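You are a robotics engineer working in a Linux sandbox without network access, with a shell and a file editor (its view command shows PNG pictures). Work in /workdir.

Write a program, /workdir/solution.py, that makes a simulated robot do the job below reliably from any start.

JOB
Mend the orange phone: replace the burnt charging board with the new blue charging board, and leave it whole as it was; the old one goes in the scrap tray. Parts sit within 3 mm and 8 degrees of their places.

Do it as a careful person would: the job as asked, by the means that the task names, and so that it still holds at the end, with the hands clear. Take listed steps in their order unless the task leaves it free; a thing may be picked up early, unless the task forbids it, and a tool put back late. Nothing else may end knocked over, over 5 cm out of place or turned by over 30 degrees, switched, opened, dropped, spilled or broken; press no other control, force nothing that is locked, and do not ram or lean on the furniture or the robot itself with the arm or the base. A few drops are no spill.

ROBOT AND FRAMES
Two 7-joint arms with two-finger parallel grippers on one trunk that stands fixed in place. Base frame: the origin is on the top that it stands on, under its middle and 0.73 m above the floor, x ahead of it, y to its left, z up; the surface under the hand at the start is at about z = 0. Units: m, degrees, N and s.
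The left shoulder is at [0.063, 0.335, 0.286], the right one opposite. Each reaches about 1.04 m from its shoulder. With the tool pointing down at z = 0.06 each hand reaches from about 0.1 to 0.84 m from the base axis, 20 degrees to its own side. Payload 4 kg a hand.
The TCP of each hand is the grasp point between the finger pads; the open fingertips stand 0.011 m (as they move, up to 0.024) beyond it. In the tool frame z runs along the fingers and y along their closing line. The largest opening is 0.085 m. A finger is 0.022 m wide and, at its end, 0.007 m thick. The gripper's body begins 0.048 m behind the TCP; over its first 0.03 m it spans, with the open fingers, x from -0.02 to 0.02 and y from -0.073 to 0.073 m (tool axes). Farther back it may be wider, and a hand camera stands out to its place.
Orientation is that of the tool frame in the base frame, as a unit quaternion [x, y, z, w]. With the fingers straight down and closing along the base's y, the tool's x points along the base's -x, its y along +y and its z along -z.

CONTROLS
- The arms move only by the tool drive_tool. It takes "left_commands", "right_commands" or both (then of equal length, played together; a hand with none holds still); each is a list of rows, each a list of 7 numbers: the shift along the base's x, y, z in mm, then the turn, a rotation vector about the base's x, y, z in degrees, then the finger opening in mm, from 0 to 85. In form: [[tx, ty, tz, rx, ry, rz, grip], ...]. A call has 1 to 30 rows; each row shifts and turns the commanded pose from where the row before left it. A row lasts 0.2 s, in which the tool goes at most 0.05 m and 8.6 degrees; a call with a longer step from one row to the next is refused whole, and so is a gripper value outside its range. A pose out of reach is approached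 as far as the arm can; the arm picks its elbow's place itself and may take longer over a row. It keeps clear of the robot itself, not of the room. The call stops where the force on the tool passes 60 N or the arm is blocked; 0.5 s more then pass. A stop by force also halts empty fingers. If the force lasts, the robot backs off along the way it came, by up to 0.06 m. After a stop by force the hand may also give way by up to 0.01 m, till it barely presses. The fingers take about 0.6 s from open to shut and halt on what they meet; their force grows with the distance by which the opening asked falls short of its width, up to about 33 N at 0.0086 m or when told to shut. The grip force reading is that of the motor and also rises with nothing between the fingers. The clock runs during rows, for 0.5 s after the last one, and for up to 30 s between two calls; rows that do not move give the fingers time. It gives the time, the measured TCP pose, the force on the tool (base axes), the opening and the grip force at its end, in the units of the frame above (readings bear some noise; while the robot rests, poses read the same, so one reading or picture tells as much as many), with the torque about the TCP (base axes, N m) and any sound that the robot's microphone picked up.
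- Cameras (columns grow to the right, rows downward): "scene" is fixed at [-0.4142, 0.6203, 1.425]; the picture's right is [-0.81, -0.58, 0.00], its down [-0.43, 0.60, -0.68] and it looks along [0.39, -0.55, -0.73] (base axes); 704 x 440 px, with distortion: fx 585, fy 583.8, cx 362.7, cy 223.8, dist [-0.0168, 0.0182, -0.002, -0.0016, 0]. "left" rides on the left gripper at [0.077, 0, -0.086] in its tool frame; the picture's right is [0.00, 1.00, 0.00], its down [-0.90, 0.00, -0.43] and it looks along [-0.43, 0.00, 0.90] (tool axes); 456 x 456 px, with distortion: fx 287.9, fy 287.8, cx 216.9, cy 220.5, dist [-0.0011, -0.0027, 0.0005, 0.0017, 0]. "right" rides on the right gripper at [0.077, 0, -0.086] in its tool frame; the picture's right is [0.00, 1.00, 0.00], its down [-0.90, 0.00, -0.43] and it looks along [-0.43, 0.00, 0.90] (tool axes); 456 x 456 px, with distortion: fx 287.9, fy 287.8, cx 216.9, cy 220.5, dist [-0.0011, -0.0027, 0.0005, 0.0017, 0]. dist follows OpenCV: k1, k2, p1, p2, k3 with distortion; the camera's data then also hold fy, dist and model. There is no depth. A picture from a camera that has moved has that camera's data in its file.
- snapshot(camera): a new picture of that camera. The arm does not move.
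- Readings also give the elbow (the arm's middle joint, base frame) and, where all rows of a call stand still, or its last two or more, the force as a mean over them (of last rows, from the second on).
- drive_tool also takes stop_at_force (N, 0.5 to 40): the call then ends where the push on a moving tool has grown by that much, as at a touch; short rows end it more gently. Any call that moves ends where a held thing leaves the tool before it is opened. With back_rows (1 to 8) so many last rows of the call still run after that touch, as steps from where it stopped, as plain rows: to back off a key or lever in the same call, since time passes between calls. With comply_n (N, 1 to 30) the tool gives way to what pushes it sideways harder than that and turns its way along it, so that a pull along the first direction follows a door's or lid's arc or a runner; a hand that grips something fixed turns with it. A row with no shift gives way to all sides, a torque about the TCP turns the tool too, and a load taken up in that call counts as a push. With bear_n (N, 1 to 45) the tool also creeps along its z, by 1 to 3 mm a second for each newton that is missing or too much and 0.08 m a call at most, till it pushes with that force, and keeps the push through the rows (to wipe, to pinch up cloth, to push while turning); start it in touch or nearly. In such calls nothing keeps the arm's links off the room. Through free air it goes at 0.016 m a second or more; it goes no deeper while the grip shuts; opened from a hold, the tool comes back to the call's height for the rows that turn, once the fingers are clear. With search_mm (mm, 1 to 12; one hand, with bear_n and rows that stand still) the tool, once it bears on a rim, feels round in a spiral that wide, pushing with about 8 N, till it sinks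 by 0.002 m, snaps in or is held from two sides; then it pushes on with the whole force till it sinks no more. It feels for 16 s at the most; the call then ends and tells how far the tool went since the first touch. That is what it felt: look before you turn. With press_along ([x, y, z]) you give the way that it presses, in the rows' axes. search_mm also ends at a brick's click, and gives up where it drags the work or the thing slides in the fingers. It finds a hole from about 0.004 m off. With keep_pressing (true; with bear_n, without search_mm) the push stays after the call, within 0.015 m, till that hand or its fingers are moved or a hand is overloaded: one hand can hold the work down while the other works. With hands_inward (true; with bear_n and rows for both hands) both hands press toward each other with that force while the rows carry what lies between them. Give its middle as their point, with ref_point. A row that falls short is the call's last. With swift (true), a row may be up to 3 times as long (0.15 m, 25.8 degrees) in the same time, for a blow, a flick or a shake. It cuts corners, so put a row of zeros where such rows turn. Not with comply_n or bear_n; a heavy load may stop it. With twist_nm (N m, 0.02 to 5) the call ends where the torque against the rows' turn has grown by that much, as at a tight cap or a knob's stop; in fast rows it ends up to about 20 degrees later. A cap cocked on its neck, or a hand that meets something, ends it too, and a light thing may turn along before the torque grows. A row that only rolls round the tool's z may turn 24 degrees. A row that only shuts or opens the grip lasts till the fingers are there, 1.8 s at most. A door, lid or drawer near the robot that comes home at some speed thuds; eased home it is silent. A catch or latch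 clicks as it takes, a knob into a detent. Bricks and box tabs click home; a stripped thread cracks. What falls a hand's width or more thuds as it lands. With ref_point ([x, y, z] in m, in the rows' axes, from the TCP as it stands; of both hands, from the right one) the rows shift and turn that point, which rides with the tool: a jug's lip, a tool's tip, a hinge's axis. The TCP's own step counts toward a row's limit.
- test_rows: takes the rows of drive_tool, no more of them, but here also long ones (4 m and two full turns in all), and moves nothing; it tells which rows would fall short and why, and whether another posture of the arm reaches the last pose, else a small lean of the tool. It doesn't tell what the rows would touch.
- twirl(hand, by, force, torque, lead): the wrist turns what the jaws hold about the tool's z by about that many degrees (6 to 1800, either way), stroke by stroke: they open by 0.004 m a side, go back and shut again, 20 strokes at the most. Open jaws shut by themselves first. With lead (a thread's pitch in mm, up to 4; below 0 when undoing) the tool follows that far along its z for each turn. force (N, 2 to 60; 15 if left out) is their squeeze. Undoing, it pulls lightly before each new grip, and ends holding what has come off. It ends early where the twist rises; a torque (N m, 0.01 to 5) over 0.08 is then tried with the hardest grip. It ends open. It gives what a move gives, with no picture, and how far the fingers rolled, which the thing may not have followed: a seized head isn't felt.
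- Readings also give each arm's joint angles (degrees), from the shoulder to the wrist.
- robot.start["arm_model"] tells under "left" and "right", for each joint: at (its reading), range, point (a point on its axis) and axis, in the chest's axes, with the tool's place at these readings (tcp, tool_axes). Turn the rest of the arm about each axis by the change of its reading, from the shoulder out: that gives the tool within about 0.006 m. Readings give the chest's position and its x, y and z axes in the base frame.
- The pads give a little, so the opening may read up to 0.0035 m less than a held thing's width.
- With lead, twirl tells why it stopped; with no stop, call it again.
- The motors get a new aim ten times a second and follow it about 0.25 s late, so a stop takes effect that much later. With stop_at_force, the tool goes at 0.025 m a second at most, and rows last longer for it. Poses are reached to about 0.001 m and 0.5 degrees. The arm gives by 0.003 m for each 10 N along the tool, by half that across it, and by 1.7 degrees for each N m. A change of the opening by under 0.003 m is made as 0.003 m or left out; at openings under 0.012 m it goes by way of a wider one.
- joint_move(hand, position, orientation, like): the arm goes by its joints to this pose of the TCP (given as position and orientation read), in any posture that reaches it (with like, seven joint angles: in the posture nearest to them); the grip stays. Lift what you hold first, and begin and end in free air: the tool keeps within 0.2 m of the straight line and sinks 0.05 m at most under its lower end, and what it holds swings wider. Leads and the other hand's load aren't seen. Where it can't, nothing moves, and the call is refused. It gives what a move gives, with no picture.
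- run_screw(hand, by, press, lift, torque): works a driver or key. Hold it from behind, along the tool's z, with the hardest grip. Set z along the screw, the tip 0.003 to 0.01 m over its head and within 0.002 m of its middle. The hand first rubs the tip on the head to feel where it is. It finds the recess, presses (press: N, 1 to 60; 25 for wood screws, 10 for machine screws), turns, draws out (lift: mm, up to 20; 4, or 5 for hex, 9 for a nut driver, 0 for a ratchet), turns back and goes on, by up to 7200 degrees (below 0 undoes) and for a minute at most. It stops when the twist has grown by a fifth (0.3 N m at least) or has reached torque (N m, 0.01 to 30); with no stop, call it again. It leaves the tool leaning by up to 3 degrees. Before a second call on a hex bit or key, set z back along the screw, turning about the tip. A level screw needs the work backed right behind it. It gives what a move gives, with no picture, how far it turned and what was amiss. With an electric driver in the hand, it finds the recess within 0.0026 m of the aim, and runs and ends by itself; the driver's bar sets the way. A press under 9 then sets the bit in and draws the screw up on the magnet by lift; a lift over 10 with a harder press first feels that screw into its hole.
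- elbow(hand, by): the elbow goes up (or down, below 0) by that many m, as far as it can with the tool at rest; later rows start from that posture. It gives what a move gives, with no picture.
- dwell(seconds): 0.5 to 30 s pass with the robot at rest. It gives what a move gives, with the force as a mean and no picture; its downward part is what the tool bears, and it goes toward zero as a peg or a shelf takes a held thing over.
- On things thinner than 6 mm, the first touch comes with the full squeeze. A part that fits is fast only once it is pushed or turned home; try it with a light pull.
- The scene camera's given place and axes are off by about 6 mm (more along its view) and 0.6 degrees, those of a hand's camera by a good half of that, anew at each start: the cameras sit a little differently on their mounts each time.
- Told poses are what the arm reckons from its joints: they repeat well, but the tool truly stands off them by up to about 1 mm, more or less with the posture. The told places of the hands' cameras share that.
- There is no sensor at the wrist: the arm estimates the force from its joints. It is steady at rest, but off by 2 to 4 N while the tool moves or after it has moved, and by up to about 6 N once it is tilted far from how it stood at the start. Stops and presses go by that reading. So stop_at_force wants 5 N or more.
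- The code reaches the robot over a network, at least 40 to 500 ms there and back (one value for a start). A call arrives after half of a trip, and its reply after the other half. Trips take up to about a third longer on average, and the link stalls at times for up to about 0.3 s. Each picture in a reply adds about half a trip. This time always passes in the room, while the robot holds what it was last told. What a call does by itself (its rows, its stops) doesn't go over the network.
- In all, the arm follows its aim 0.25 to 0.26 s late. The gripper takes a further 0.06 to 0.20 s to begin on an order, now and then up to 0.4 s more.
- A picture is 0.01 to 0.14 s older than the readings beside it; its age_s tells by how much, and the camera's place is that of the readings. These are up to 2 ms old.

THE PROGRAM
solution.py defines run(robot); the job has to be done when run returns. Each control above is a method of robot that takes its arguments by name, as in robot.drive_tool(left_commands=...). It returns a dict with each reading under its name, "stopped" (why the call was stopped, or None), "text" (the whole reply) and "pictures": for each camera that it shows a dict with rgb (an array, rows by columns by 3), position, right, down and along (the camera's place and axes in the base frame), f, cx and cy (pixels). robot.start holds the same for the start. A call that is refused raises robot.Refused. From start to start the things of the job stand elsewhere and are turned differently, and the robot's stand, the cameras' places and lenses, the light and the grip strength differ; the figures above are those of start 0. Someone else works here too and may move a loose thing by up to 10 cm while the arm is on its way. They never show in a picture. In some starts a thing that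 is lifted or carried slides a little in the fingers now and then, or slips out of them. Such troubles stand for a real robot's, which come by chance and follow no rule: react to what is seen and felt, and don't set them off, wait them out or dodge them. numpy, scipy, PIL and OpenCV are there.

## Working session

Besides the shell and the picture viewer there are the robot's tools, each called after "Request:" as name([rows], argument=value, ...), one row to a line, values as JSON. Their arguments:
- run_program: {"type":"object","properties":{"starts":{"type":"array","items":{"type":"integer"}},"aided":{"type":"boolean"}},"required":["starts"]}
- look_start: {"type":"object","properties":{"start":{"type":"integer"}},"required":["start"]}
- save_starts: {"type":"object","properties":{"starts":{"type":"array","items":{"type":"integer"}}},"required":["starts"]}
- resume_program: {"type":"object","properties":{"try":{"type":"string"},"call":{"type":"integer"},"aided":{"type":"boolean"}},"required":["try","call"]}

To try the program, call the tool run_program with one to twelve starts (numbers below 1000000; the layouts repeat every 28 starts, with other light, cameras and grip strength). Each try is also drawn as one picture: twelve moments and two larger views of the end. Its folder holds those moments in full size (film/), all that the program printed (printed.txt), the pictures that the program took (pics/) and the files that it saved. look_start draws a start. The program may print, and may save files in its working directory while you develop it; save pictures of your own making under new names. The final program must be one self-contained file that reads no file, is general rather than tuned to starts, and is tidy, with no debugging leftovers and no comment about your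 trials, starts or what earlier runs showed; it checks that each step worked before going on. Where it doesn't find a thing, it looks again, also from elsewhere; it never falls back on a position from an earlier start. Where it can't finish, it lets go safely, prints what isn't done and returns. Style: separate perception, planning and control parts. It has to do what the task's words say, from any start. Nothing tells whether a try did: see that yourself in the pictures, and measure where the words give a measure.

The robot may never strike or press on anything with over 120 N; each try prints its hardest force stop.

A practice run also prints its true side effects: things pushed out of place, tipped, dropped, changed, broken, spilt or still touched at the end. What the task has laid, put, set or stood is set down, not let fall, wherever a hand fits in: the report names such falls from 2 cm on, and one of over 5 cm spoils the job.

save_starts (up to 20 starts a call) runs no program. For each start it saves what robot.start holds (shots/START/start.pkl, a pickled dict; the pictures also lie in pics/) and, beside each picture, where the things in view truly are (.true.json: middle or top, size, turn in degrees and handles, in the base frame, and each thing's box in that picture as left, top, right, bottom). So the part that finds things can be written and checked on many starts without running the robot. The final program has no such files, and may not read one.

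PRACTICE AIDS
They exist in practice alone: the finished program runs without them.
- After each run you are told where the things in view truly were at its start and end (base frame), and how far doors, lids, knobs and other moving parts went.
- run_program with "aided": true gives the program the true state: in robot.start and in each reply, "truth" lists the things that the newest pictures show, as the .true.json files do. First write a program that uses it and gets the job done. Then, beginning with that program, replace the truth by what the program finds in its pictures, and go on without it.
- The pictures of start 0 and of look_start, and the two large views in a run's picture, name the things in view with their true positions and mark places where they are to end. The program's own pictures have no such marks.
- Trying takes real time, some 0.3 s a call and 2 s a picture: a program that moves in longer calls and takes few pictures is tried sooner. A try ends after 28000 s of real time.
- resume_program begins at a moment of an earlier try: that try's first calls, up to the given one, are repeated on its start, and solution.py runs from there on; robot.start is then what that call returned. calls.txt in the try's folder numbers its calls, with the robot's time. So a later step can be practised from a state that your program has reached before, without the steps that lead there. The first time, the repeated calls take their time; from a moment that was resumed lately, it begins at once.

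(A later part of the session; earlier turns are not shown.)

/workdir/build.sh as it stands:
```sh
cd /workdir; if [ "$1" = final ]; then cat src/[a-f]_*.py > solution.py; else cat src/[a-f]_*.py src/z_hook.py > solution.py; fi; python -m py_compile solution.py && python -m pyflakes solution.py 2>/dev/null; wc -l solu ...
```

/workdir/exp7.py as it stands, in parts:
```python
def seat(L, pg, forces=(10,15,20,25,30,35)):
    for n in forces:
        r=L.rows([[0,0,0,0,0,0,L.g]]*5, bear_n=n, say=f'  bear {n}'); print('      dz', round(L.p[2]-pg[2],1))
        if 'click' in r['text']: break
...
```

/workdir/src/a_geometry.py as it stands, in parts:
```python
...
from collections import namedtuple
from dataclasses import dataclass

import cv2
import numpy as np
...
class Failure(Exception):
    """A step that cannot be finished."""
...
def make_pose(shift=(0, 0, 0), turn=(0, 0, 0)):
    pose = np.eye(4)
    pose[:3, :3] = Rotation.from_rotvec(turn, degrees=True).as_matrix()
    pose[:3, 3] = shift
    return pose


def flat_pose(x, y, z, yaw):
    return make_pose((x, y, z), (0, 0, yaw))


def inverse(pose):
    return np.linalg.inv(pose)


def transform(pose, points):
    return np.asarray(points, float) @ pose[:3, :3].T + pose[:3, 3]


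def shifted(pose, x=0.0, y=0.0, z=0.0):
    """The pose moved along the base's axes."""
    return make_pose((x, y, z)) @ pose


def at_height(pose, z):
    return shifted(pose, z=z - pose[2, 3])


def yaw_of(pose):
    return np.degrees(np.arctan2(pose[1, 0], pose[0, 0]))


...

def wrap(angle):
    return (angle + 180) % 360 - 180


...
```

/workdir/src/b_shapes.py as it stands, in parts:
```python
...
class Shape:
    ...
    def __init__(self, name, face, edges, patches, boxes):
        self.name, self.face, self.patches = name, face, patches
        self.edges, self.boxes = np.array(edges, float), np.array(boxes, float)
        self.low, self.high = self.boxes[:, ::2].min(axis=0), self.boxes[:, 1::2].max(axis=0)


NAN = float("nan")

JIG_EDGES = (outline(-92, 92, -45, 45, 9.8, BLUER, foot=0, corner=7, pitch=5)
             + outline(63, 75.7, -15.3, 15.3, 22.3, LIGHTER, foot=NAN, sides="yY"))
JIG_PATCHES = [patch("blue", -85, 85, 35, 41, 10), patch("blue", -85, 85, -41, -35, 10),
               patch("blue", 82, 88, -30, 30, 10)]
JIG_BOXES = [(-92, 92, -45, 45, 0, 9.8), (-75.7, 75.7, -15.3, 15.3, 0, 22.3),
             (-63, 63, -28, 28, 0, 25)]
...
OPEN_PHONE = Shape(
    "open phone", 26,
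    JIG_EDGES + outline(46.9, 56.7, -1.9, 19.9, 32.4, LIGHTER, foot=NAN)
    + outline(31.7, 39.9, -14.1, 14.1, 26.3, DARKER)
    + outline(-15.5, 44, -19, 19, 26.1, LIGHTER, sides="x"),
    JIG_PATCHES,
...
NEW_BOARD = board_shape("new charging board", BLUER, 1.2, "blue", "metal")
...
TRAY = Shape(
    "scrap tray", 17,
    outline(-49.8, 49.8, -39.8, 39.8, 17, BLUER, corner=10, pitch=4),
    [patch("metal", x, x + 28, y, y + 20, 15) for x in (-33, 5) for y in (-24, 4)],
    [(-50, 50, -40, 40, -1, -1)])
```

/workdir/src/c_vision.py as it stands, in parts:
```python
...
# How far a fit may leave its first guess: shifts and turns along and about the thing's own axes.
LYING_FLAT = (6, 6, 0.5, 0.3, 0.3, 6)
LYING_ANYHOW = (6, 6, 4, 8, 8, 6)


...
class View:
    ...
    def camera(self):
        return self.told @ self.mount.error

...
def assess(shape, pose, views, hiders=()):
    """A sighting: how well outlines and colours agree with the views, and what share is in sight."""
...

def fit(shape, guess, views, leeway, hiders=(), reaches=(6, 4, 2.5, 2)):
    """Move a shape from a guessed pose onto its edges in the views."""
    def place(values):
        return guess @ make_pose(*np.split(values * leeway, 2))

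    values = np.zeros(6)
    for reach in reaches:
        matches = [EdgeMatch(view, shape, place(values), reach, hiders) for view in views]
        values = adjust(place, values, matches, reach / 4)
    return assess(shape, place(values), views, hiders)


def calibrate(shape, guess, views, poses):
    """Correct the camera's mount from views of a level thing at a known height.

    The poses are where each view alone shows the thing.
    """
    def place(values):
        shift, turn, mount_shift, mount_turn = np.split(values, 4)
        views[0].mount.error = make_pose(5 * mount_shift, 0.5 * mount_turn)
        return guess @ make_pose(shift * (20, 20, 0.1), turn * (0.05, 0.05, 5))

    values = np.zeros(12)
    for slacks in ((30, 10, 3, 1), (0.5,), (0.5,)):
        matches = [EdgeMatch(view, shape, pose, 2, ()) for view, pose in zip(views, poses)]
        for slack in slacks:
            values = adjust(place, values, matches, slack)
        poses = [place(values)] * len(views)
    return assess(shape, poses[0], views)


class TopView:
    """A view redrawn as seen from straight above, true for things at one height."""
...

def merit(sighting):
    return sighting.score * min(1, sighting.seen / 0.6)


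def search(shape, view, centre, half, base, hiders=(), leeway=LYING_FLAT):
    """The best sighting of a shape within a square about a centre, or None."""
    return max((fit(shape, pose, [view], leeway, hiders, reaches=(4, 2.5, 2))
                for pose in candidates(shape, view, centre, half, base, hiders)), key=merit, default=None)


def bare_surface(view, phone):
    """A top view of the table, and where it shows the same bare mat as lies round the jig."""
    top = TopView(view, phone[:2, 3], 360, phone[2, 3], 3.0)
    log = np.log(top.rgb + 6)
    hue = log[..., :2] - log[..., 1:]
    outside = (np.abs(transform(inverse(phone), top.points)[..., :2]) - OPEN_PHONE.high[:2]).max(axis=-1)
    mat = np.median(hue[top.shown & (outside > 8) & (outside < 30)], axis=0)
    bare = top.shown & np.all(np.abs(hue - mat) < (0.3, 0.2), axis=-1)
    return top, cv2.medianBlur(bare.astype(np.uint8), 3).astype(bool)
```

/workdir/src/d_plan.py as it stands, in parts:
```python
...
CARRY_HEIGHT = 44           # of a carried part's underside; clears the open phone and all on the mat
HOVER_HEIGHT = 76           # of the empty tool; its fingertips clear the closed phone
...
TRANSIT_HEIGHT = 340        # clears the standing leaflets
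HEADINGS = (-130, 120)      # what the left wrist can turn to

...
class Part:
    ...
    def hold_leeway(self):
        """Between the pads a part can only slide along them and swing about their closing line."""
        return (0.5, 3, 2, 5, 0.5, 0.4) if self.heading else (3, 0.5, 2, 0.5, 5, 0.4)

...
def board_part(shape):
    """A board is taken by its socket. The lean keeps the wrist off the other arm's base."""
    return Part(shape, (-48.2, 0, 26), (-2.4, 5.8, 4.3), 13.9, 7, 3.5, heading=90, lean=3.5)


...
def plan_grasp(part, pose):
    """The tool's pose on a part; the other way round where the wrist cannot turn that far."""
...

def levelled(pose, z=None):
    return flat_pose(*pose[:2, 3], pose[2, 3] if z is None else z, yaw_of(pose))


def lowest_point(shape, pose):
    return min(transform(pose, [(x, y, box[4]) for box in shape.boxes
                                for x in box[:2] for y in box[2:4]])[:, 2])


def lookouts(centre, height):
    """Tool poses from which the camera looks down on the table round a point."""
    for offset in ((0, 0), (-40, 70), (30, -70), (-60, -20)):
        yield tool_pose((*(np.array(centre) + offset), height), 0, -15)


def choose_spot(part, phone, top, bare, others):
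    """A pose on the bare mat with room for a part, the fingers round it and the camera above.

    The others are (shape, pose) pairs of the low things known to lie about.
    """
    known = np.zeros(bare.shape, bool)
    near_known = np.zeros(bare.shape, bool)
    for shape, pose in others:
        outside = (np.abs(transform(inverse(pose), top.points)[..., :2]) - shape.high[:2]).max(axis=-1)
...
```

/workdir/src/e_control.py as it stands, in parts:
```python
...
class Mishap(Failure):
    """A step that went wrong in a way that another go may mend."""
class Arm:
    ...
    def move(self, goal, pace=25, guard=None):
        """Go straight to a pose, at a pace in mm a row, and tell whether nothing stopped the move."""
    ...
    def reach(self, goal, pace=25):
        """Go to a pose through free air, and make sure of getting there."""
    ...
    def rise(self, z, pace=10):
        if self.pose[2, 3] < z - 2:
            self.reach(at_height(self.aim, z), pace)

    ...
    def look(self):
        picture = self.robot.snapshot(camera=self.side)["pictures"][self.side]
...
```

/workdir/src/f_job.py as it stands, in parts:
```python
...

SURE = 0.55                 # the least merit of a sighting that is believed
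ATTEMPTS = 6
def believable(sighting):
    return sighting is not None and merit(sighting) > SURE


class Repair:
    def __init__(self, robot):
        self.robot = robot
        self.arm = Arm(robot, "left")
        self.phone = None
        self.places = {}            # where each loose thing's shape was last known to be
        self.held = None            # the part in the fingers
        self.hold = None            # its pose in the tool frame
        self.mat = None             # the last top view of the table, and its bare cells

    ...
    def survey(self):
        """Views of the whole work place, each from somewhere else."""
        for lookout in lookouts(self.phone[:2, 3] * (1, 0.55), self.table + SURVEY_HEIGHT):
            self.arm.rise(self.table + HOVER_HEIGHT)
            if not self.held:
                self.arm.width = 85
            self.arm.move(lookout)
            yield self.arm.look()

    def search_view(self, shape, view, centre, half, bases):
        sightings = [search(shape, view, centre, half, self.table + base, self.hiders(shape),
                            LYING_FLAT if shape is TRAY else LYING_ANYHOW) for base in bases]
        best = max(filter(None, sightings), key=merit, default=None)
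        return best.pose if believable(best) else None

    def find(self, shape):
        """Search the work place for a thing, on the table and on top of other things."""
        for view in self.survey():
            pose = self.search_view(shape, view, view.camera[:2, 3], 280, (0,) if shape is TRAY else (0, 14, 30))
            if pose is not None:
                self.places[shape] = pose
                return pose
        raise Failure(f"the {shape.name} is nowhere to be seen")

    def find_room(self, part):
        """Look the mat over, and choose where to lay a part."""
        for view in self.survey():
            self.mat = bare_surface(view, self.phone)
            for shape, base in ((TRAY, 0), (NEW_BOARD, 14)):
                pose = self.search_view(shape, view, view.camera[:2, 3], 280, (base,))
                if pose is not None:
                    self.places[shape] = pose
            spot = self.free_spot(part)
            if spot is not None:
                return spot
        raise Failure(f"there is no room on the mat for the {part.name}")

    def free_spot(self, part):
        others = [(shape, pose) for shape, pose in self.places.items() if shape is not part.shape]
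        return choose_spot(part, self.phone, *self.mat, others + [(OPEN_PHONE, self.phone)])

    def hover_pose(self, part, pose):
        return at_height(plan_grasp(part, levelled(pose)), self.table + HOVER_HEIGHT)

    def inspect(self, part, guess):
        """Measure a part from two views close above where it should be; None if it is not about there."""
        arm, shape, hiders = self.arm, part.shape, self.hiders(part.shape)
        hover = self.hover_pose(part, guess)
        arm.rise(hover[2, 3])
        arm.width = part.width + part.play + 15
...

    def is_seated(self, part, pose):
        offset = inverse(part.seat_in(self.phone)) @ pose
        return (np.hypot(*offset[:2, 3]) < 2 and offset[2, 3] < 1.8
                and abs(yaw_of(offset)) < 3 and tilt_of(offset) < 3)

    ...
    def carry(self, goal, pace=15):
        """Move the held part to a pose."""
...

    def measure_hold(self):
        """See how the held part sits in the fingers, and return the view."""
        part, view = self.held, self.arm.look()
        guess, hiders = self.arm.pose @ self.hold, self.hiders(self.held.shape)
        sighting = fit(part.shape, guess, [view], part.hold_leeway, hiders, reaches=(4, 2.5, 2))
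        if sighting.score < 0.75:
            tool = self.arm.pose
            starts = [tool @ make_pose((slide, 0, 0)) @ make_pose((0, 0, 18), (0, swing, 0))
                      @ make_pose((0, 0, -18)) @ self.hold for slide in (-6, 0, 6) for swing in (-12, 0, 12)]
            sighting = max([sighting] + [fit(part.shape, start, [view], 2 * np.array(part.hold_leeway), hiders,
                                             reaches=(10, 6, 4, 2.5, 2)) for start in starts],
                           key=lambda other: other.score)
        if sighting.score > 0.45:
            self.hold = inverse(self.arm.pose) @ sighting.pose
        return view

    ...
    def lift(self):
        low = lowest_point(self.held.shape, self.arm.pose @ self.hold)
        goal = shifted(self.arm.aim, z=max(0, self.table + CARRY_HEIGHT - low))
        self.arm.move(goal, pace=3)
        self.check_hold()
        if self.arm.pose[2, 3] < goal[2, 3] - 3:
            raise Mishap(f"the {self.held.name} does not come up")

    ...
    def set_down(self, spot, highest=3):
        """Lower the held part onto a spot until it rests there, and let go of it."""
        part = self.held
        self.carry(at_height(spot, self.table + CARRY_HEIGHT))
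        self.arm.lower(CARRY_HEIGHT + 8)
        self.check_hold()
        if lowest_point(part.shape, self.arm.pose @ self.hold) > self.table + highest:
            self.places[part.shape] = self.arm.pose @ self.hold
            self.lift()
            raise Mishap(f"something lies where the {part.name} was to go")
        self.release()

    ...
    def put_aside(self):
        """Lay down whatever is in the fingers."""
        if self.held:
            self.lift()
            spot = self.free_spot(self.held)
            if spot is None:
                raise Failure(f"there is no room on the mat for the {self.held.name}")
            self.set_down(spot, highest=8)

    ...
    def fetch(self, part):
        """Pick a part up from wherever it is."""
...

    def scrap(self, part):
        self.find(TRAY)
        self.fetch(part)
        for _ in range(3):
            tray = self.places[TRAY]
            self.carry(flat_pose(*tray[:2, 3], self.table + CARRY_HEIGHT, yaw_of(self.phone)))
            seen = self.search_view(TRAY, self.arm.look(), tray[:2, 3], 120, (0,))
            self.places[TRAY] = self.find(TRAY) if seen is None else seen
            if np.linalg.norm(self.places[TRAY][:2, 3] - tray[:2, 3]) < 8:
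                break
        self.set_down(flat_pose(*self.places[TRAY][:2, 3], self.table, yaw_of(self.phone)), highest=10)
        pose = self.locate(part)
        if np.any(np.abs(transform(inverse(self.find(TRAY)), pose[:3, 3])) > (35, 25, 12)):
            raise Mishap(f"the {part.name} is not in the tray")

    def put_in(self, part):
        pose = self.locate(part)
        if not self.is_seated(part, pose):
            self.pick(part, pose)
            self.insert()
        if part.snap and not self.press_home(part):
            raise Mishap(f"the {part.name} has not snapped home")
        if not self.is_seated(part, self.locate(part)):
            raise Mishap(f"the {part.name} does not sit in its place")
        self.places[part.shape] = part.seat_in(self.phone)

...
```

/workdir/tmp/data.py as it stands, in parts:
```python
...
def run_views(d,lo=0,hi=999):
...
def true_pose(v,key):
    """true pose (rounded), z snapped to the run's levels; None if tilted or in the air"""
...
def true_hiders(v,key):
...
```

```bash
cd /workdir && python - <<'E'
def sub(f,a,b):
    s=open(f).read(); assert s.count(a)==1,(f,a); open(f,'w').write(s.replace(a,b))
def between(f,a,b,new):
    s=open(f).read(); i=s.index(a); j=s.index(b,i) if b else len(s); open(f,'w').write(s[:i]+new+s[j:])
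f='src/a_geometry.py'
sub(f,'''def wrap(angle):
    return (angle + 180) % 360 - 180
''','''def levelled(pose, z=None):
    return flat_pose(*pose[:2, 3], pose[2, 3] if z is None else z, yaw_of(pose))
''')
f='src/b_shapes.py'
sub(f,'''self.boxes[:, 1::2].max(axis=0)
''','''self.boxes[:, 1::2].max(axis=0)

    def outside(self, pose, points):
        """How far points lie outside the thing's footprint."""
        local = transform(inverse(pose), points)[..., :2]
        return np.maximum(self.low[:2] - local, local - self.high[:2]).max(axis=-1)

    def lowest(self, pose):
        return transform(pose, [(x, y, box[4]) for box in self.boxes for x in box[:2] for y in box[2:4]])[:, 2].min()
''')
f='src/c_vision.py'
sub(f,'''LYING_FLAT = (6, 6, 0.5, 0.3, 0.3, 6)
LYING_ANYHOW = (6, 6, 4, 8, 8, 6)
''','''LYING_FLAT = (6, 6, 0.15, 0.1, 0.1, 6)
LYING_ANYHOW = (6, 6, 4, 8, 8, 6)

# How far from its outlines, in pixels, a fit looks for edges, round by round.
NEAR, FAR = (4, 2.5, 2), (10, 6, 4, 2.5, 2)
''')
sub(f,'hiders=(), reaches=(6, 4, 2.5, 2)):','hiders=(), reaches=NEAR):')
sub(f,'leeway, hiders, reaches=(4, 2.5, 2))','leeway, hiders)')
sub(f,'''def calibrate(''','''def merit(sighting):
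    return sighting.score * min(1, sighting.seen / 0.6)


def measure(shape, guess, views, levels, hiders):
    """The best fit near a guess: level at one of these heights, unless another does clearly better."""
    def fit_level(pose):
        level = min(levels, key=lambda z: abs(z - pose[2, 3]))
        return fit(shape, levelled(pose, level), views, LYING_FLAT, hiders)

    free = max((fit(shape, guess, views, LYING_ANYHOW, hiders, reaches) for reaches in (NEAR, FAR)), key=merit)
    level = max(fit_level(guess), fit_level(free.pose), key=merit)
    return level if merit(level) > merit(free) - 0.05 else free


def calibrate(''')
sub(f,'''def merit(sighting):
    return sighting.score * min(1, sighting.seen / 0.6)


def search''','''def search''')
between(f,'def bare_surface',None,'''class MatMap:
    """Where the table has shown the same bare mat as lies round the jig."""

    CELL = 3.0

    def __init__(self, view, phone):
        self.centre = phone[:3, 3]
        top, hue = self._hues(view, ())
        outside = OPEN_PHONE.outside(phone, top.points)
        self.hue = np.median(hue[top.shown & (outside > 8) & (outside < 30)], axis=0)
        self.points, self.bare = top.points, np.zeros(top.shown.shape, bool)

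    def _hues(self, view, hiders):
        top = TopView(view, self.centre, 360, self.centre[2], self.CELL, hiders)
        log = np.log(top.rgb + 6)
        return top, log[..., :2] - log[..., 1:]

    def update(self, view, hiders):
        top, hue = self._hues(view, hiders)
        bare = cv2.medianBlur(np.uint8(np.all(np.abs(hue - self.hue) < (0.3, 0.2), axis=-1)), 3)
        sight = view.camera[:3, 3] - self.points
        steep = sight[..., 2] > 0.6 * np.linalg.norm(sight, axis=-1)
        self.bare = np.where(top.shown & steep, bare > 0, self.bare)

    def within(self, pose, radius):
        return np.linalg.norm(self.points[..., :2] - pose[:2, 3], axis=-1) < radius

    def block(self, pose):
        self.bare &= ~self.within(pose, 12)

    def borders(self, pose):
        return self.bare[self.within(pose, 45)].mean() > 0.1

''')
f='src/d_plan.py'
between(f,'def levelled','def lookouts','')
sub(f,'(-2.4, 5.8, 4.3), 13.9, 7, 3.5, heading=90, lean=3.5)','(-2.4, 6.5, 4.6), 13.9, 7, 3.5, heading=90, lean=4.5)')
sub(f,'(0.5, 3, 2, 5, 0.5, 0.4) if self.heading','(0.5, 3, 1, 1, 0.3, 0.4) if self.heading')
between(f,'def choose_spot',None,'''def choose_spot(part, phone, mat, others):
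    """A pose on the bare mat with room for a part, the fingers round it and the hand above.

    The others are (shape, pose) pairs of the low things known to lie about.
    """
    outside = np.min([shape.outside(pose, mat.points) for shape, pose in others], axis=0)
    empty, low = mat.bare & (outside > 3), mat.bare | (outside < 35)

    def clearance(free, pose, x0, x1, y0, y1):
        """For each cell, the least room round a rectangle that is drawn about it in a pose's axes."""
        room = mat.CELL * cv2.distanceTransform(np.pad(np.uint8(free), 1), cv2.DIST_L2, 5)[1:-1, 1:-1]
        corners = np.array([(x0, y0), (x1, y0), (x1, y1), (x0, y1)]) @ pose[:2, :2].T / mat.CELL
        kernel = cv2.fillConvexPoly(np.zeros((61, 61), np.uint8), np.int32(30.5 + corners[:, ::-1]), 1)
        return cv2.erode(room, kernel)

    (x0, y0, _), (x1, y1, _) = part.shape.low, part.shape.high
    fingers = (part.width + part.play) / 2 + 9
    distance = np.linalg.norm(mat.points - phone[:3, 3], axis=-1)
    spots = []
    for turn in (0,) if part.heading else (0, 30, -30, 60, -60, 90, -90):
        pose = phone @ make_pose(turn=(0, 0, turn))
        hand = pose @ part.grasp
        room = np.minimum.reduce([clearance(empty, pose, x0, x1, y0, y1),
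                                  clearance(empty, hand, -12, 12, -fingers, fingers),
                                  clearance(low, hand, -12, 12, -50, 50),
                                  clearance(low, hand, 0, 65, -25, 25)])
        merits = np.where(room > 4, np.minimum(room, 18) - 0.02 * distance - 6 * bool(turn), -np.inf)
        best = np.unravel_index(merits.argmax(), merits.shape)
        if np.isfinite(merits[best]):
            spots.append((merits[best], flat_pose(*mat.points[best], yaw_of(pose))))
    return max(spots, key=lambda spot: spot[0])[1] if spots else None


''')
sub(f,'''HEADINGS =''','''TRAY_FLOOR, BLOCK_TOP = 3.7, 14
HEADINGS =''')
f='src/f_job.py'
sub(f,'SURE = 0.55 ','SURE = 0.65 ')
sub(f,'''        self.mat = None             # the last top view of the table, and its bare cells''','''        self.mat = None''')
between(f,'    def search_view','    def is_seated','''    def search_view(self, shape, view, centre, half, bases):
        """Where a view shows a thing on one of these heights, or None. Off the mat it must be beyond doubt."""
        sightings = [search(shape, view, centre, half, self.table + base, self.hiders(shape),
                            LYING_FLAT if shape is TRAY else LYING_ANYHOW) for base in bases]
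        best = max(filter(None, sightings), key=merit, default=None)
        if believable(best) and (merit(best) > 0.85 or self.mat.borders(best.pose)
                                 or OPEN_PHONE.outside(self.phone, best.pose[:3, 3]) < 0):
            return best.pose
        return None

    def find(self, shape, bases):
        """The places at which views of the whole work place seem to show a thing."""
        for view in self.survey():
            pose = self.search_view(shape, view, view.camera[:2, 3], 280, bases)
            if pose is not None:
                yield pose

    def find_tray(self):
        for pose in self.find(TRAY, (0,)):
            self.places[TRAY] = pose
            return pose
        raise Mishap("the scrap tray is nowhere to be seen")

    def find_room(self, part):
        """Look the mat over, and choose where to lay a part."""
        for view in self.survey():
            for shape, base in ((TRAY, 0), (NEW_BOARD, BLOCK_TOP)):
                pose = self.search_view(shape, view, view.camera[:2, 3], 280, (base,))
                if pose is not None:
                    self.places[shape] = pose
            spot = self.free_spot(part)
            if spot is not None:
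                return spot
        raise Failure(f"there is no room on the mat for the {part.name}")

    def free_spot(self, part):
        others = [(shape, pose) for shape, pose in self.places.items() if shape is not part.shape]
        return choose_spot(part, self.phone, self.mat, others + [(OPEN_PHONE, self.phone)])

    def hover_pose(self, part, pose):
        return at_height(plan_grasp(part, levelled(pose)), self.table + HOVER_HEIGHT)

    def inspect(self, part, guess):
        """Measure a part from two views close above where it should be; None if it is not about there."""
        arm, shape, hiders = self.arm, part.shape, self.hiders(part.shape)
        levels = self.table + np.array((0, TRAY_FLOOR, BLOCK_TOP, part.seat[2]))
        arm.rise(self.table + HOVER_HEIGHT)
        arm.width = part.width + part.play + 15
        arm.reach(shifted(self.hover_pose(part, guess), 0, 35, 25))
        views = [arm.look()]
        sighting = measure(shape, guess, views, levels, hiders)
        pose = sighting.pose if merit(sighting) > 0.8 else self.search_view(
            shape, views[0], guess[:2, 3], 120, {0, round(guess[2, 3] - self.table)})
        if pose is None:
            return None
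        arm.reach(self.hover_pose(part, pose))
        views.append(arm.look())
        pose = measure(shape, pose, views, levels, hiders).pose
        if not believable(assess(shape, pose, views[1:], hiders)):
            return None
        self.places[shape] = pose
        return pose

    def locate(self, part):
        """Where a part lies now, with the hand hovering over it."""
        known = [self.places[part.shape]] if part.shape in self.places else []
        for guess in chain(known, self.find(part.shape, (0, BLOCK_TOP, 30))):
            pose = self.inspect(part, guess)
            if pose is not None:
                return pose
        raise Mishap(f"the {part.name} is nowhere to be seen")

''')
sub(f,'''            self.arm.move(lookout)
            yield self.arm.look()''','''            self.arm.move(lookout)
            yield self.look_at_mat()

    def look_at_mat(self):
        view = self.arm.look()
        self.mat = self.mat or MatMap(view, self.phone)
        self.mat.update(view, self.hiders(None))
        return view''')
sub(f,'''            if not self.held:
                self.arm.width = 85
''','''            self.arm.width = 85
''')
sub(f,'part.hold_leeway, hiders, reaches=(4, 2.5, 2))','part.hold_leeway, hiders)')
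sub(f,'''hiders,
                                             reaches=(10, 6, 4, 2.5, 2)) for start in starts],''','''hiders, FAR)
                                         for start in starts],''')
sub(f,'low = lowest_point(self.held.shape, self.arm.pose @ self.hold)','low = self.held.shape.lowest(self.arm.pose @ self.hold)')
sub(f,'''        if lowest_point(part.shape, self.arm.pose @ self.hold) > self.table + highest:
            self.places[part.shape] = self.arm.pose @ self.hold
''','''        if part.shape.lowest(self.arm.pose @ self.hold) > self.table + highest:
            self.mat.block(spot)
''')
sub(f,'''            spot = self.free_spot(self.held)
''','''            self.look_at_mat()
            spot = self.free_spot(self.held)
''')
between(f,'    def scrap','    def put_in','''    def scrap(self, part):
        tray = self.find_tray()
        self.fetch(part)
        self.carry(flat_pose(*tray[:2, 3], self.table + CARRY_HEIGHT, yaw_of(self.phone)))
        if fit(TRAY, tray, [self.arm.look()], LYING_FLAT, self.hiders(TRAY)).score < 0.45:
            raise Mishap("the scrap tray is no longer where it was seen")
        self.set_down(flat_pose(*tray[:2, 3], self.table, yaw_of(self.phone)), highest=TRAY_FLOOR + 5)
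        pose = self.locate(part)
        if TRAY.outside(self.find_tray(), pose[:3, 3]) > -12 or pose[2, 3] > self.table + TRAY_FLOOR + 4:
            raise Mishap(f"the {part.name} is not in the tray")

''')
sub('src/a_geometry.py','from dataclasses import dataclass\n','from dataclasses import dataclass\nfrom itertools import chain\n')
E
echo 'def wrap(a): return (a+180)%360-180' >> tmp/dev.py
cat > tmp/t9.py <<'E'
exec(open('tmp/data.py').read())
for d in glob.glob('runs/014*'):
    for v in run_views(d):
        if v.d['tag']=='scrap':
            P=true_pose(v,'tray'); H=true_hiders(v,'tray'); o=[]
            for dx,dy,dr in ((0,0,0),(2,2,0),(15,0,0),(0,15,0),(0,40,0),(40,0,0),(0,0,45),(20,20,30)):
                s=fit(TRAY,P@make_pose((dx,dy,0),(0,0,dr)),[v],LYING_FLAT,H); o.append(s.score)
            print(v.name,np.array(o))
E
python tmp/t9.py; sh build.sh
```

```text
runs/014_start3/v026.pkl [0.97 0.51 0.43 0.35 0.12 0.23 0.03 0.15]
runs/014_start0/v026.pkl [0.87 0.64 0.51 0.19 0.05 0.17 0.03 0.01]
runs/014_start0/v027.pkl [0.81 0.81 0.34 0.3  0.06 0.06 0.06 0.04]
runs/014_start0/v030.pkl [0.89 0.88 0.49 0.24 0.06 0.17 0.04 0.01]
runs/014_start7/v026.pkl [0.96 0.96 0.42 0.48 0.1  0.21 0.04 0.04]
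runs/014_start12/v026.pkl [0.86 0.86 0.48 0.29 0.06 0.18 0.07 0.01]
1225 solution.py
```

```bash
cd /workdir && python - <<'E'
def sub(f,a,b):
    s=open(f).read(); assert s.count(a)==1,(f,a); open(f,'w').write(s.replace(a,b))
sub('src/f_job.py','''        if fit(TRAY, tray, [self.arm.look()], LYING_FLAT, self.hiders(TRAY)).score < 0.45:
            raise Mishap("the scrap tray is no longer where it was seen")
        self.set_down(flat_pose(*tray[:2, 3], self.table, yaw_of(self.phone)), highest=TRAY_FLOOR + 5)
''','''        view = self.arm.look()
        sighting = max((fit(TRAY, tray, [view], LYING_FLAT, self.hiders(TRAY), reaches) for reaches in (NEAR, FAR)),
                       key=merit)
        if sighting.score < 0.6:
            raise Mishap("the scrap tray is no longer where it was seen")
        self.set_down(flat_pose(*sighting.pose[:2, 3], self.table, yaw_of(self.phone)), highest=TRAY_FLOOR + 5)
''')
E
sed -i 's/s=fit(TRAY,P@make_pose((dx,dy,0),(0,0,dr)),\[v\],LYING_FLAT,H); o.append(s.score)/o.append(max(fit(TRAY,P@make_pose((dx,dy,0),(0,0,dr)),[v],LYING_FLAT,H,r).score for r in (NEAR,FAR)))/' tmp/t9.py; python tmp/t9.py; sh build.sh
```

```text
runs/014_start3/v026.pkl [0.97 0.97 0.43 0.35 0.12 0.23 0.04 0.15]
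runs/014_start0/v026.pkl [0.88 0.88 0.51 0.19 0.06 0.17 0.04 0.01]
runs/014_start0/v027.pkl [0.81 0.81 0.34 0.31 0.06 0.06 0.06 0.04]
runs/014_start0/v030.pkl [0.89 0.89 0.49 0.24 0.06 0.17 0.04 0.01]
runs/014_start7/v026.pkl [0.96 0.96 0.46 0.48 0.1  0.21 0.04 0.05]
runs/014_start12/v026.pkl [0.87 0.87 0.48 0.29 0.06 0.18 0.07 0.01]
1228 solution.py
```

Request:
run_program(starts=[3,12,0,7], aided=true)

```text
start 3: the program ran to its end; ended at 651 s after 378 calls; force stops 0; side effects: none; picture: runs/017_start3/film.png
truly, at the start (base frame, m): new blue charging board middle [0.28, -0.169, 0.018], turned -72.0 degrees; orange back cover middle [0.195, -0.275, 0.034], turned -90.0 degrees; scrap top [0.105, -0.167, 0.004], turned -36.0 degrees; leaflet middle [0.457, -0.162, 0.133], turned -85.0 degrees; green round cell middle [0.242, -0.496, 0.037], turned -90.0 degrees; green round cell middle [0.242, -0.54, 0.037], turned -90.0 degrees; green round cell middle [0.242, -0.584, 0.037], turned -90.0 degrees; green round cell middle [0.198, -0.496, 0.037], turned -90.0 degrees; green round cell middle [0.198, -0.54, 0.037], turned -90.0 degrees; leaflet middle [0.464, -0.73, 0.133], turned -90.0 degrees; green round cell middle [0.198, -0.584, 0.037], turned -90.0 degrees; brass nozzle middle [0.42, 0.13, 0.019], turned -90.0 degrees; wooden cell block middle [0.22, -0.54, 0.008], turned -90.0 degrees; perforated heat guard middle [0.42, 0.215, 0.016], turned -90.0 degrees; knurled ring nut middle [0.33, 0.145, 0.014], turned -90.0 degrees; steel barrel middle [0.24, 0.085, 0.037], turned -90.0 degrees
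truly, at the end (base frame, m): orange back cover middle [0.195, -0.275, 0.034], turned -90.0 degrees; burnt charging board middle [0.105, -0.167, 0.008], turned -90.0 degrees; scrap top [0.105, -0.167, 0.004], turned -37.0 degrees; white rest block middle [0.28, -0.169, 0.007], turned -72.0 degrees; scrap tray middle [0.105, -0.167, 0.009], turned -37.0 degrees; green round cell middle [0.198, -0.496, 0.037], turned -90.0 degrees; green round cell middle [0.242, -0.496, 0.037], turned -90.0 degrees; leaflet middle [0.457, -0.162, 0.133], turned -85.0 degrees; yellow cell spacer middle [0.065, -0.48, 0.011], turned -90.0 degrees; green round cell middle [0.198, -0.54, 0.037], turned -90.0 degrees; green round cell middle [0.242, -0.54, 0.037], turned -90.0 degrees; wooden cell block middle [0.22, -0.54, 0.008], turned -90.0 degrees; green round cell middle [0.198, -0.584, 0.037], turned -90.0 degrees; green round cell middle [0.242, -0.584, 0.037], turned -90.0 degrees; leaflet middle [0.464, -0.73, 0.133], turned -90.0 degrees; black bottom cap middle [0.065, -0.595, 0.009], turned -90.0 degrees
Trying again: the new charging board does not go into its place.
Trying again: the new charging board does not go into its place.
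Trying again: the new charging board does not go into its place.
The phone is mended.

start 12: the program ran to its end; ended at 443 s after 268 calls; force stops 0; side effects: none; picture: runs/017_start12/film.png
truly, at the start (base frame, m): new blue charging board middle [0.207, -0.168, 0.018], turned -109.0 degrees; orange back cover middle [0.195, -0.275, 0.034], turned -90.0 degrees; scrap top [0.32, -0.196, 0.004], turned -63.0 degrees; leaflet middle [0.538, -0.155, 0.133], turned -89.0 degrees; steel barrel middle [0.24, 0.085, 0.037], turned -90.0 degrees; scrap tray middle [0.32, -0.196, 0.009], turned -63.0 degrees; green round cell middle [0.242, -0.496, 0.037], turned -90.0 degrees; green round cell middle [0.242, -0.54, 0.037], turned -90.0 degrees; brass nozzle middle [0.42, 0.13, 0.019], turned -90.0 degrees; knurled ring nut middle [0.33, 0.145, 0.014], turned -90.0 degrees; green round cell middle [0.242, -0.584, 0.037], turned -90.0 degrees; green round cell middle [0.198, -0.496, 0.037], turned -90.0 degrees; white rest block middle [0.207, -0.168, 0.007], turned -109.0 degrees; leaflet middle [0.464, -0.73, 0.133], turned -90.0 degrees; mica sleeve middle [0.24, 0.155, 0.025], turned -90.0 degrees; wooden cell block middle [0.22, -0.54, 0.008], turned -90.0 degrees
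truly, at the end (base frame, m): orange back cover middle [0.195, -0.275, 0.034], turned -90.0 degrees; burnt charging board middle [0.32, -0.197, 0.008], turned -90.0 degrees; scrap top [0.32, -0.196, 0.004], turned -63.0 degrees; white rest block middle [0.207, -0.168, 0.007], turned -109.0 degrees; scrap tray middle [0.32, -0.196, 0.009], turned -63.0 degrees; green round cell middle [0.198, -0.496, 0.037], turned -90.0 degrees; green round cell middle [0.242, -0.496, 0.037], turned -90.0 degrees; yellow cell spacer middle [0.065, -0.48, 0.011], turned -90.0 degrees; green round cell middle [0.198, -0.54, 0.037], turned -90.0 degrees; green round cell middle [0.242, -0.54, 0.037], turned -90.0 degrees; wooden cell block middle [0.22, -0.54, 0.008], turned -90.0 degrees; green round cell middle [0.198, -0.584, 0.037], turned -90.0 degrees; green round cell middle [0.242, -0.584, 0.037], turned -90.0 degrees; leaflet middle [0.538, -0.155, 0.133], turned -89.0 degrees; leaflet middle [0.464, -0.73, 0.133], turned -90.0 degrees; black bottom cap middle [0.065, -0.595, 0.009], turned -90.0 degrees
Trying again: the fingers missed the burnt charging board.
Trying again: the new charging board does not go into its place.
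The phone is mended.

start 0: the program ran to its end; ended at 370 s after 214 calls; force stops 0; side effects: none; picture: runs/017_start0/film.png
truly, at the start (base frame, m): new blue charging board middle [0.195, -0.141, 0.018], turned -105.0 degrees; orange back cover middle [0.195, -0.275, 0.034], turned -90.0 degrees; scrap top [0.091, -0.177, 0.004], turned -93.0 degrees; leaflet middle [0.499, -0.122, 0.133], turned -83.0 degrees; green round cell middle [0.242, -0.54, 0.037], turned -90.0 degrees; green round cell middle [0.242, -0.496, 0.037], turned -90.0 degrees; brass nozzle middle [0.42, 0.13, 0.019], turned -90.0 degrees; green round cell middle [0.242, -0.584, 0.037], turned -90.0 degrees; green round cell middle [0.198, -0.54, 0.037], turned -90.0 degrees; green round cell middle [0.198, -0.496, 0.037], turned -90.0 degrees; green round cell middle [0.198, -0.584, 0.037], turned -90.0 degrees; leaflet middle [0.464, -0.73, 0.133], turned -90.0 degrees; wooden cell block middle [0.22, -0.54, 0.008], turned -90.0 degrees; perforated heat guard middle [0.42, 0.215, 0.016], turned -90.0 degrees; knurled ring nut middle [0.33, 0.145, 0.014], turned -90.0 degrees; steel barrel middle [0.24, 0.085, 0.037], turned -90.0 degrees
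truly, at the end (base frame, m): orange back cover middle [0.195, -0.275, 0.034], turned -90.0 degrees; burnt charging board middle [0.091, -0.178, 0.008], turned -90.0 degrees; scrap top [0.091, -0.177, 0.004], turned -93.0 degrees; white rest block middle [0.195, -0.141, 0.007], turned -105.0 degrees; scrap tray middle [0.091, -0.177, 0.009], turned -93.0 degrees; green round cell middle [0.198, -0.496, 0.037], turned -90.0 degrees; green round cell middle [0.242, -0.496, 0.037], turned -90.0 degrees; yellow cell spacer middle [0.065, -0.48, 0.011], turned -90.0 degrees; green round cell middle [0.198, -0.54, 0.037], turned -90.0 degrees; green round cell middle [0.242, -0.54, 0.037], turned -90.0 degrees; wooden cell block middle [0.22, -0.54, 0.008], turned -90.0 degrees; green round cell middle [0.198, -0.584, 0.037], turned -90.0 degrees; green round cell middle [0.242, -0.584, 0.037], turned -90.0 degrees; leaflet middle [0.499, -0.122, 0.133], turned -83.0 degrees; leaflet middle [0.464, -0.73, 0.133], turned -90.0 degrees; black bottom cap middle [0.065, -0.595, 0.009], turned -90.0 degrees
The phone is mended.

start 7: the program ran to its end; ended at 436 s after 233 calls; force stops 0; side effects: none; picture: runs/017_start7/film.png
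truly, at the start (base frame, m): new blue charging board middle [0.197, -0.181, 0.018], turned -84.0 degrees; orange back cover middle [0.195, -0.275, 0.034], turned -90.0 degrees; scrap top [0.184, -0.085, 0.004], turned -8.0 degrees; leaflet middle [0.433, -0.173, 0.133], turned -93.0 degrees; steel barrel middle [0.24, 0.085, 0.037], turned -90.0 degrees; green round cell middle [0.242, -0.496, 0.037], turned -90.0 degrees; green round cell middle [0.242, -0.54, 0.037], turned -90.0 degrees; brass nozzle middle [0.42, 0.13, 0.019], turned -90.0 degrees; leaflet middle [0.464, -0.73, 0.133], turned -90.0 degrees; knurled ring nut middle [0.33, 0.145, 0.014], turned -90.0 degrees; green round cell middle [0.198, -0.496, 0.037], turned -90.0 degrees; mica sleeve middle [0.24, 0.155, 0.025], turned -90.0 degrees; scrap tray middle [0.184, -0.085, 0.009], turned -8.0 degrees; wooden cell block middle [0.22, -0.54, 0.008], turned -90.0 degrees; perforated heat guard middle [0.42, 0.215, 0.016], turned -90.0 degrees; white rest block middle [0.197, -0.181, 0.007], turned -84.0 degrees
truly, at the end (base frame, m): orange back cover middle [0.195, -0.275, 0.034], turned -90.0 degrees; burnt charging board middle [0.184, -0.085, 0.008], turned -90.0 degrees; scrap top [0.184, -0.085, 0.004], turned -8.0 degrees; white rest block middle [0.197, -0.181, 0.007], turned -84.0 degrees; scrap tray middle [0.184, -0.085, 0.009], turned -8.0 degrees; green round cell middle [0.198, -0.496, 0.037], turned -90.0 degrees; green round cell middle [0.242, -0.496, 0.037], turned -90.0 degrees; leaflet middle [0.433, -0.173, 0.133], turned -93.0 degrees; yellow cell spacer middle [0.065, -0.48, 0.011], turned -90.0 degrees; green round cell middle [0.198, -0.54, 0.037], turned -90.0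 degrees; green round cell middle [0.242, -0.54, 0.037], turned -90.0 degrees; wooden cell block middle [0.22, -0.54, 0.008], turned -90.0 degrees; green round cell middle [0.198, -0.584, 0.037], turned -90.0 degrees; green round cell middle [0.242, -0.584, 0.037], turned -90.0 degrees; leaflet middle [0.464, -0.73, 0.133], turned -90.0 degrees; black bottom cap middle [0.065, -0.595, 0.009], turned -90.0 degrees
Trying again: something lies where the back cover was to go.
The phone is mended.
```

```bash
cd /workdir && cat > tmp/lg.sh <<'E'
# usage: lg.sh run 'from-regex' 'to-regex' 'filter'
awk -v a="$2" -v b="$3" '$0~a{f=1} f&&$0~b&&!($0~a){exit} f' runs/$1/log.txt | sed 's/charging //; s/put_in\///; s/take_out\///; s/\/reach\/move//; s/\/move//; s/  */ /g; s/\[ /[/g' | grep -E "$4" | cut -c1-190
E
sh tmp/lg.sh 017_start3 "STEP put_in new" "STEP put_in spe" "insert/lower|measure_hold \(|FAIL|>> inspect|pick/set" | head -40; grep ">> measure_phone" runs/017*/log.txt
```

```text
 >> inspect ('new board', ([280.12, -169.47, 13.74, 18.2 , -0.01, -0.06]), 'seat', ([132.8 , 106.46, -11.93, 18.25, -0.01, -0.07]))
 111 t228 pick/set_fingers p[275.2 -163. 42.3] h108.5 F[1. 0. 0.6] o13.9 
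 >> measure_hold ('new board', ([0.06, 2.1 , 1.96, 0.04, 0.03, -0.4 ]))
 118 t241 insert/lower p[145.7 -271. 60.4] h89.8 F[0.2 0.8 2. ] o13.9 stopped in row 5 F 
 >> measure_hold ('new board', ([0.24, 2.98, 2.96, 0.05, 0.05, -0.09]))
 124 t248 insert/lower p[144.7 -270.3 60.3] h89.9 F[0.8 -0.1 1.4] o13.9 stopped in row 4 F 
 >> measure_hold ('new board', ([0.27, 3.31, 3.35, 0.05, 0.06, 0.17]))
 130 t256 insert/lower p[144.4 -268.5 59.4] h89.9 F[0.6 1.2 3.2] o13.9 stopped in row 4 F 
 >> measure_hold ('new board', ([0.28, 3.48, 3.51, 0.04, 0.06, 0.28]))
 136 t264 insert/lower p[144.9 -271.7 60.3] h89.9 F[0.9 -0.2 3.5] o13.9 stopped in row 4 F 
 >> measure_hold ('new board', ([0.26, 3.2 , 3.33, -0.01, 0.04, 0.14]))
 142 t271 insert/lower p[146.4 -270.4 60.2] h90.0 F[1.2 0.8 2.7] o13.9 stopped in row 4 F 
 >> measure_hold ('new board', ([0.24, 3.46, 3.57, -0.08, 0.02, 0.18]))
 148 t279 insert/lower p[143.9 -271. 60.3] h90.0 F[1.5 0.3 2.3] o13.9 stopped in row 4 F 
 !! FAIL put_in the new board does not go into its place
 >> inspect ('new board', ([305.72, -351.33, -0.24, 0.13, -0.01, -0.07]), 'seat', ([158.55, -75.39, -25.87, 0.18, -0.02, -0.08]))
 163 t309 pick/set_fingers p[303.2 -343. 28.4] h90.0 F[1.3 0.3 2.2] o13.9 
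 >> measure_hold ('new board', ([0.1 , 2.08, 1.9 , 0.05, 0.04, -0.32]))
 170 t322 insert/lower p[145.2 -269.8 60.9] h90.0 F[0.5 0.1 2.2] o13.9 stopped in row 4 F 
 >> measure_hold ('new board', ([0.2 , 2.9 , 2.86, 0.05, 0.06, -0.05]))
 176 t330 insert/lower p[144.7 -269.4 60.9] h90.0 F[1.3 0.4 1.4] o13.9 stopped in row 4 F 
 >> measure_hold ('new board', ([0.3 , 3.36, 3.29, 0.01, 0.06, 0.38]))
 182 t337 insert/lower p[145.3 -267.8 59.9] h90.0 F[-0.3 2. 2.2] o13.9 stopped in row 4 F 
 >> measure_hold ('new board', ([0.32, 3.71, 3.65, 0.01, 0.07, 0.57]))
 188 t345 insert/lower p[144.9 -271.4 60.8] h90.1 F[-0.2 0.3 1.4] o13.9 stopped in row 4 F 
 >> measure_hold ('new board', ([0.31, 3.44, 3.35, -0.02, 0.06, 0.76]))
 194 t353 insert/lower p[146. -269.5 60.7] h89.9 F[0. 0.7 2.8] o13.9 stopped in row 4 F 
 >> measure_hold ('new board', ([0.28, 3.49, 3.35, 0. , 0.07, 1.17]))
 200 t360 insert/lower p[143.8 -270.5 60.5] h89.9 F[0.4 0.8 3.4] o13.9 stopped in row 4 F 
 !! FAIL put_in the new board does not go into its place
 >> inspect ('new board', ([305.98, -351.84, -0.24, -0.03, -0.02, -0.06]), 'seat', ([158.81, -75.9 , -25.87, 0.02, -0.03, -0.07]))
 216 t391 pick/set_fingers p[303.3 -343.6 29.2] h89.9 F[-0.1 0.3 2.4] o13.9 
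 >> measure_hold ('new board', ([0.18, 1.61, 1.02, -0.02, 0.01, -0.21]))
 223 t404 insert/lower p[144.9 -269.1 61.6] h89.9 F[1.1 -0.4 0.6] o13.9 stopped in row 5 F 
 >> measure_hold ('new board', ([0.2 , 2.5 , 2. , -0.01, 0.01, 0.13]))
 229 t412 insert/lower p[145.1 -269.8 61.5] h89.9 F[-0.2 -0.2 2.2] o13.9 stopped in row 4 F 
 >> measure_hold ('new board', ([0.36, 3.12, 2.69, -0.05, 0. , 0.56]))
 235 t420 insert/lower p[144.8 -267.7 60.6] h89.9 F[0.5 0.5 2.6] o13.9 stopped in row 4 F 
 >> measure_hold ('new board', ([0.37, 3.3 , 2.9 , -0.11, -0.02, 0.75]))
 241 t427 insert/lower p[144.7 -271.6 61.4] h90.0 F[1. 0.3 2.6] o13.9 stopped in row 4 F 
runs/017_start0/log.txt:  >> measure_phone (([ 194.91, -274.89,   -0.43,   -0.01,    0.01,    0.  ]), ([ 0.09, -1.21, -0.9 ,  0.14, -0.05,  0.11]))
runs/017_start12/log.txt:  >> measure_phone (([ 195.22, -274.97,   -0.03,    0.26,    0.02,   -0.06]), ([-4.06,  1.83,  8.17, -0.48,  0.27,  0.23]))
runs/017_start3/log.txt:  >> measure_phone (([ 195.43, -275.85,   -0.33,   -0.05,    0.01,    0.01]), ([ 1.14, -4.11,  5.45, -0.25,  0.07, -0.35]))
runs/017_start7/log.txt:  >> measure_phone (([ 195.01, -274.9 ,   -0.53,    0.15,    0.02,    0.02]), ([-0.55, -2.49, -4.21, -0.22,  0.42,  0.02]))
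```

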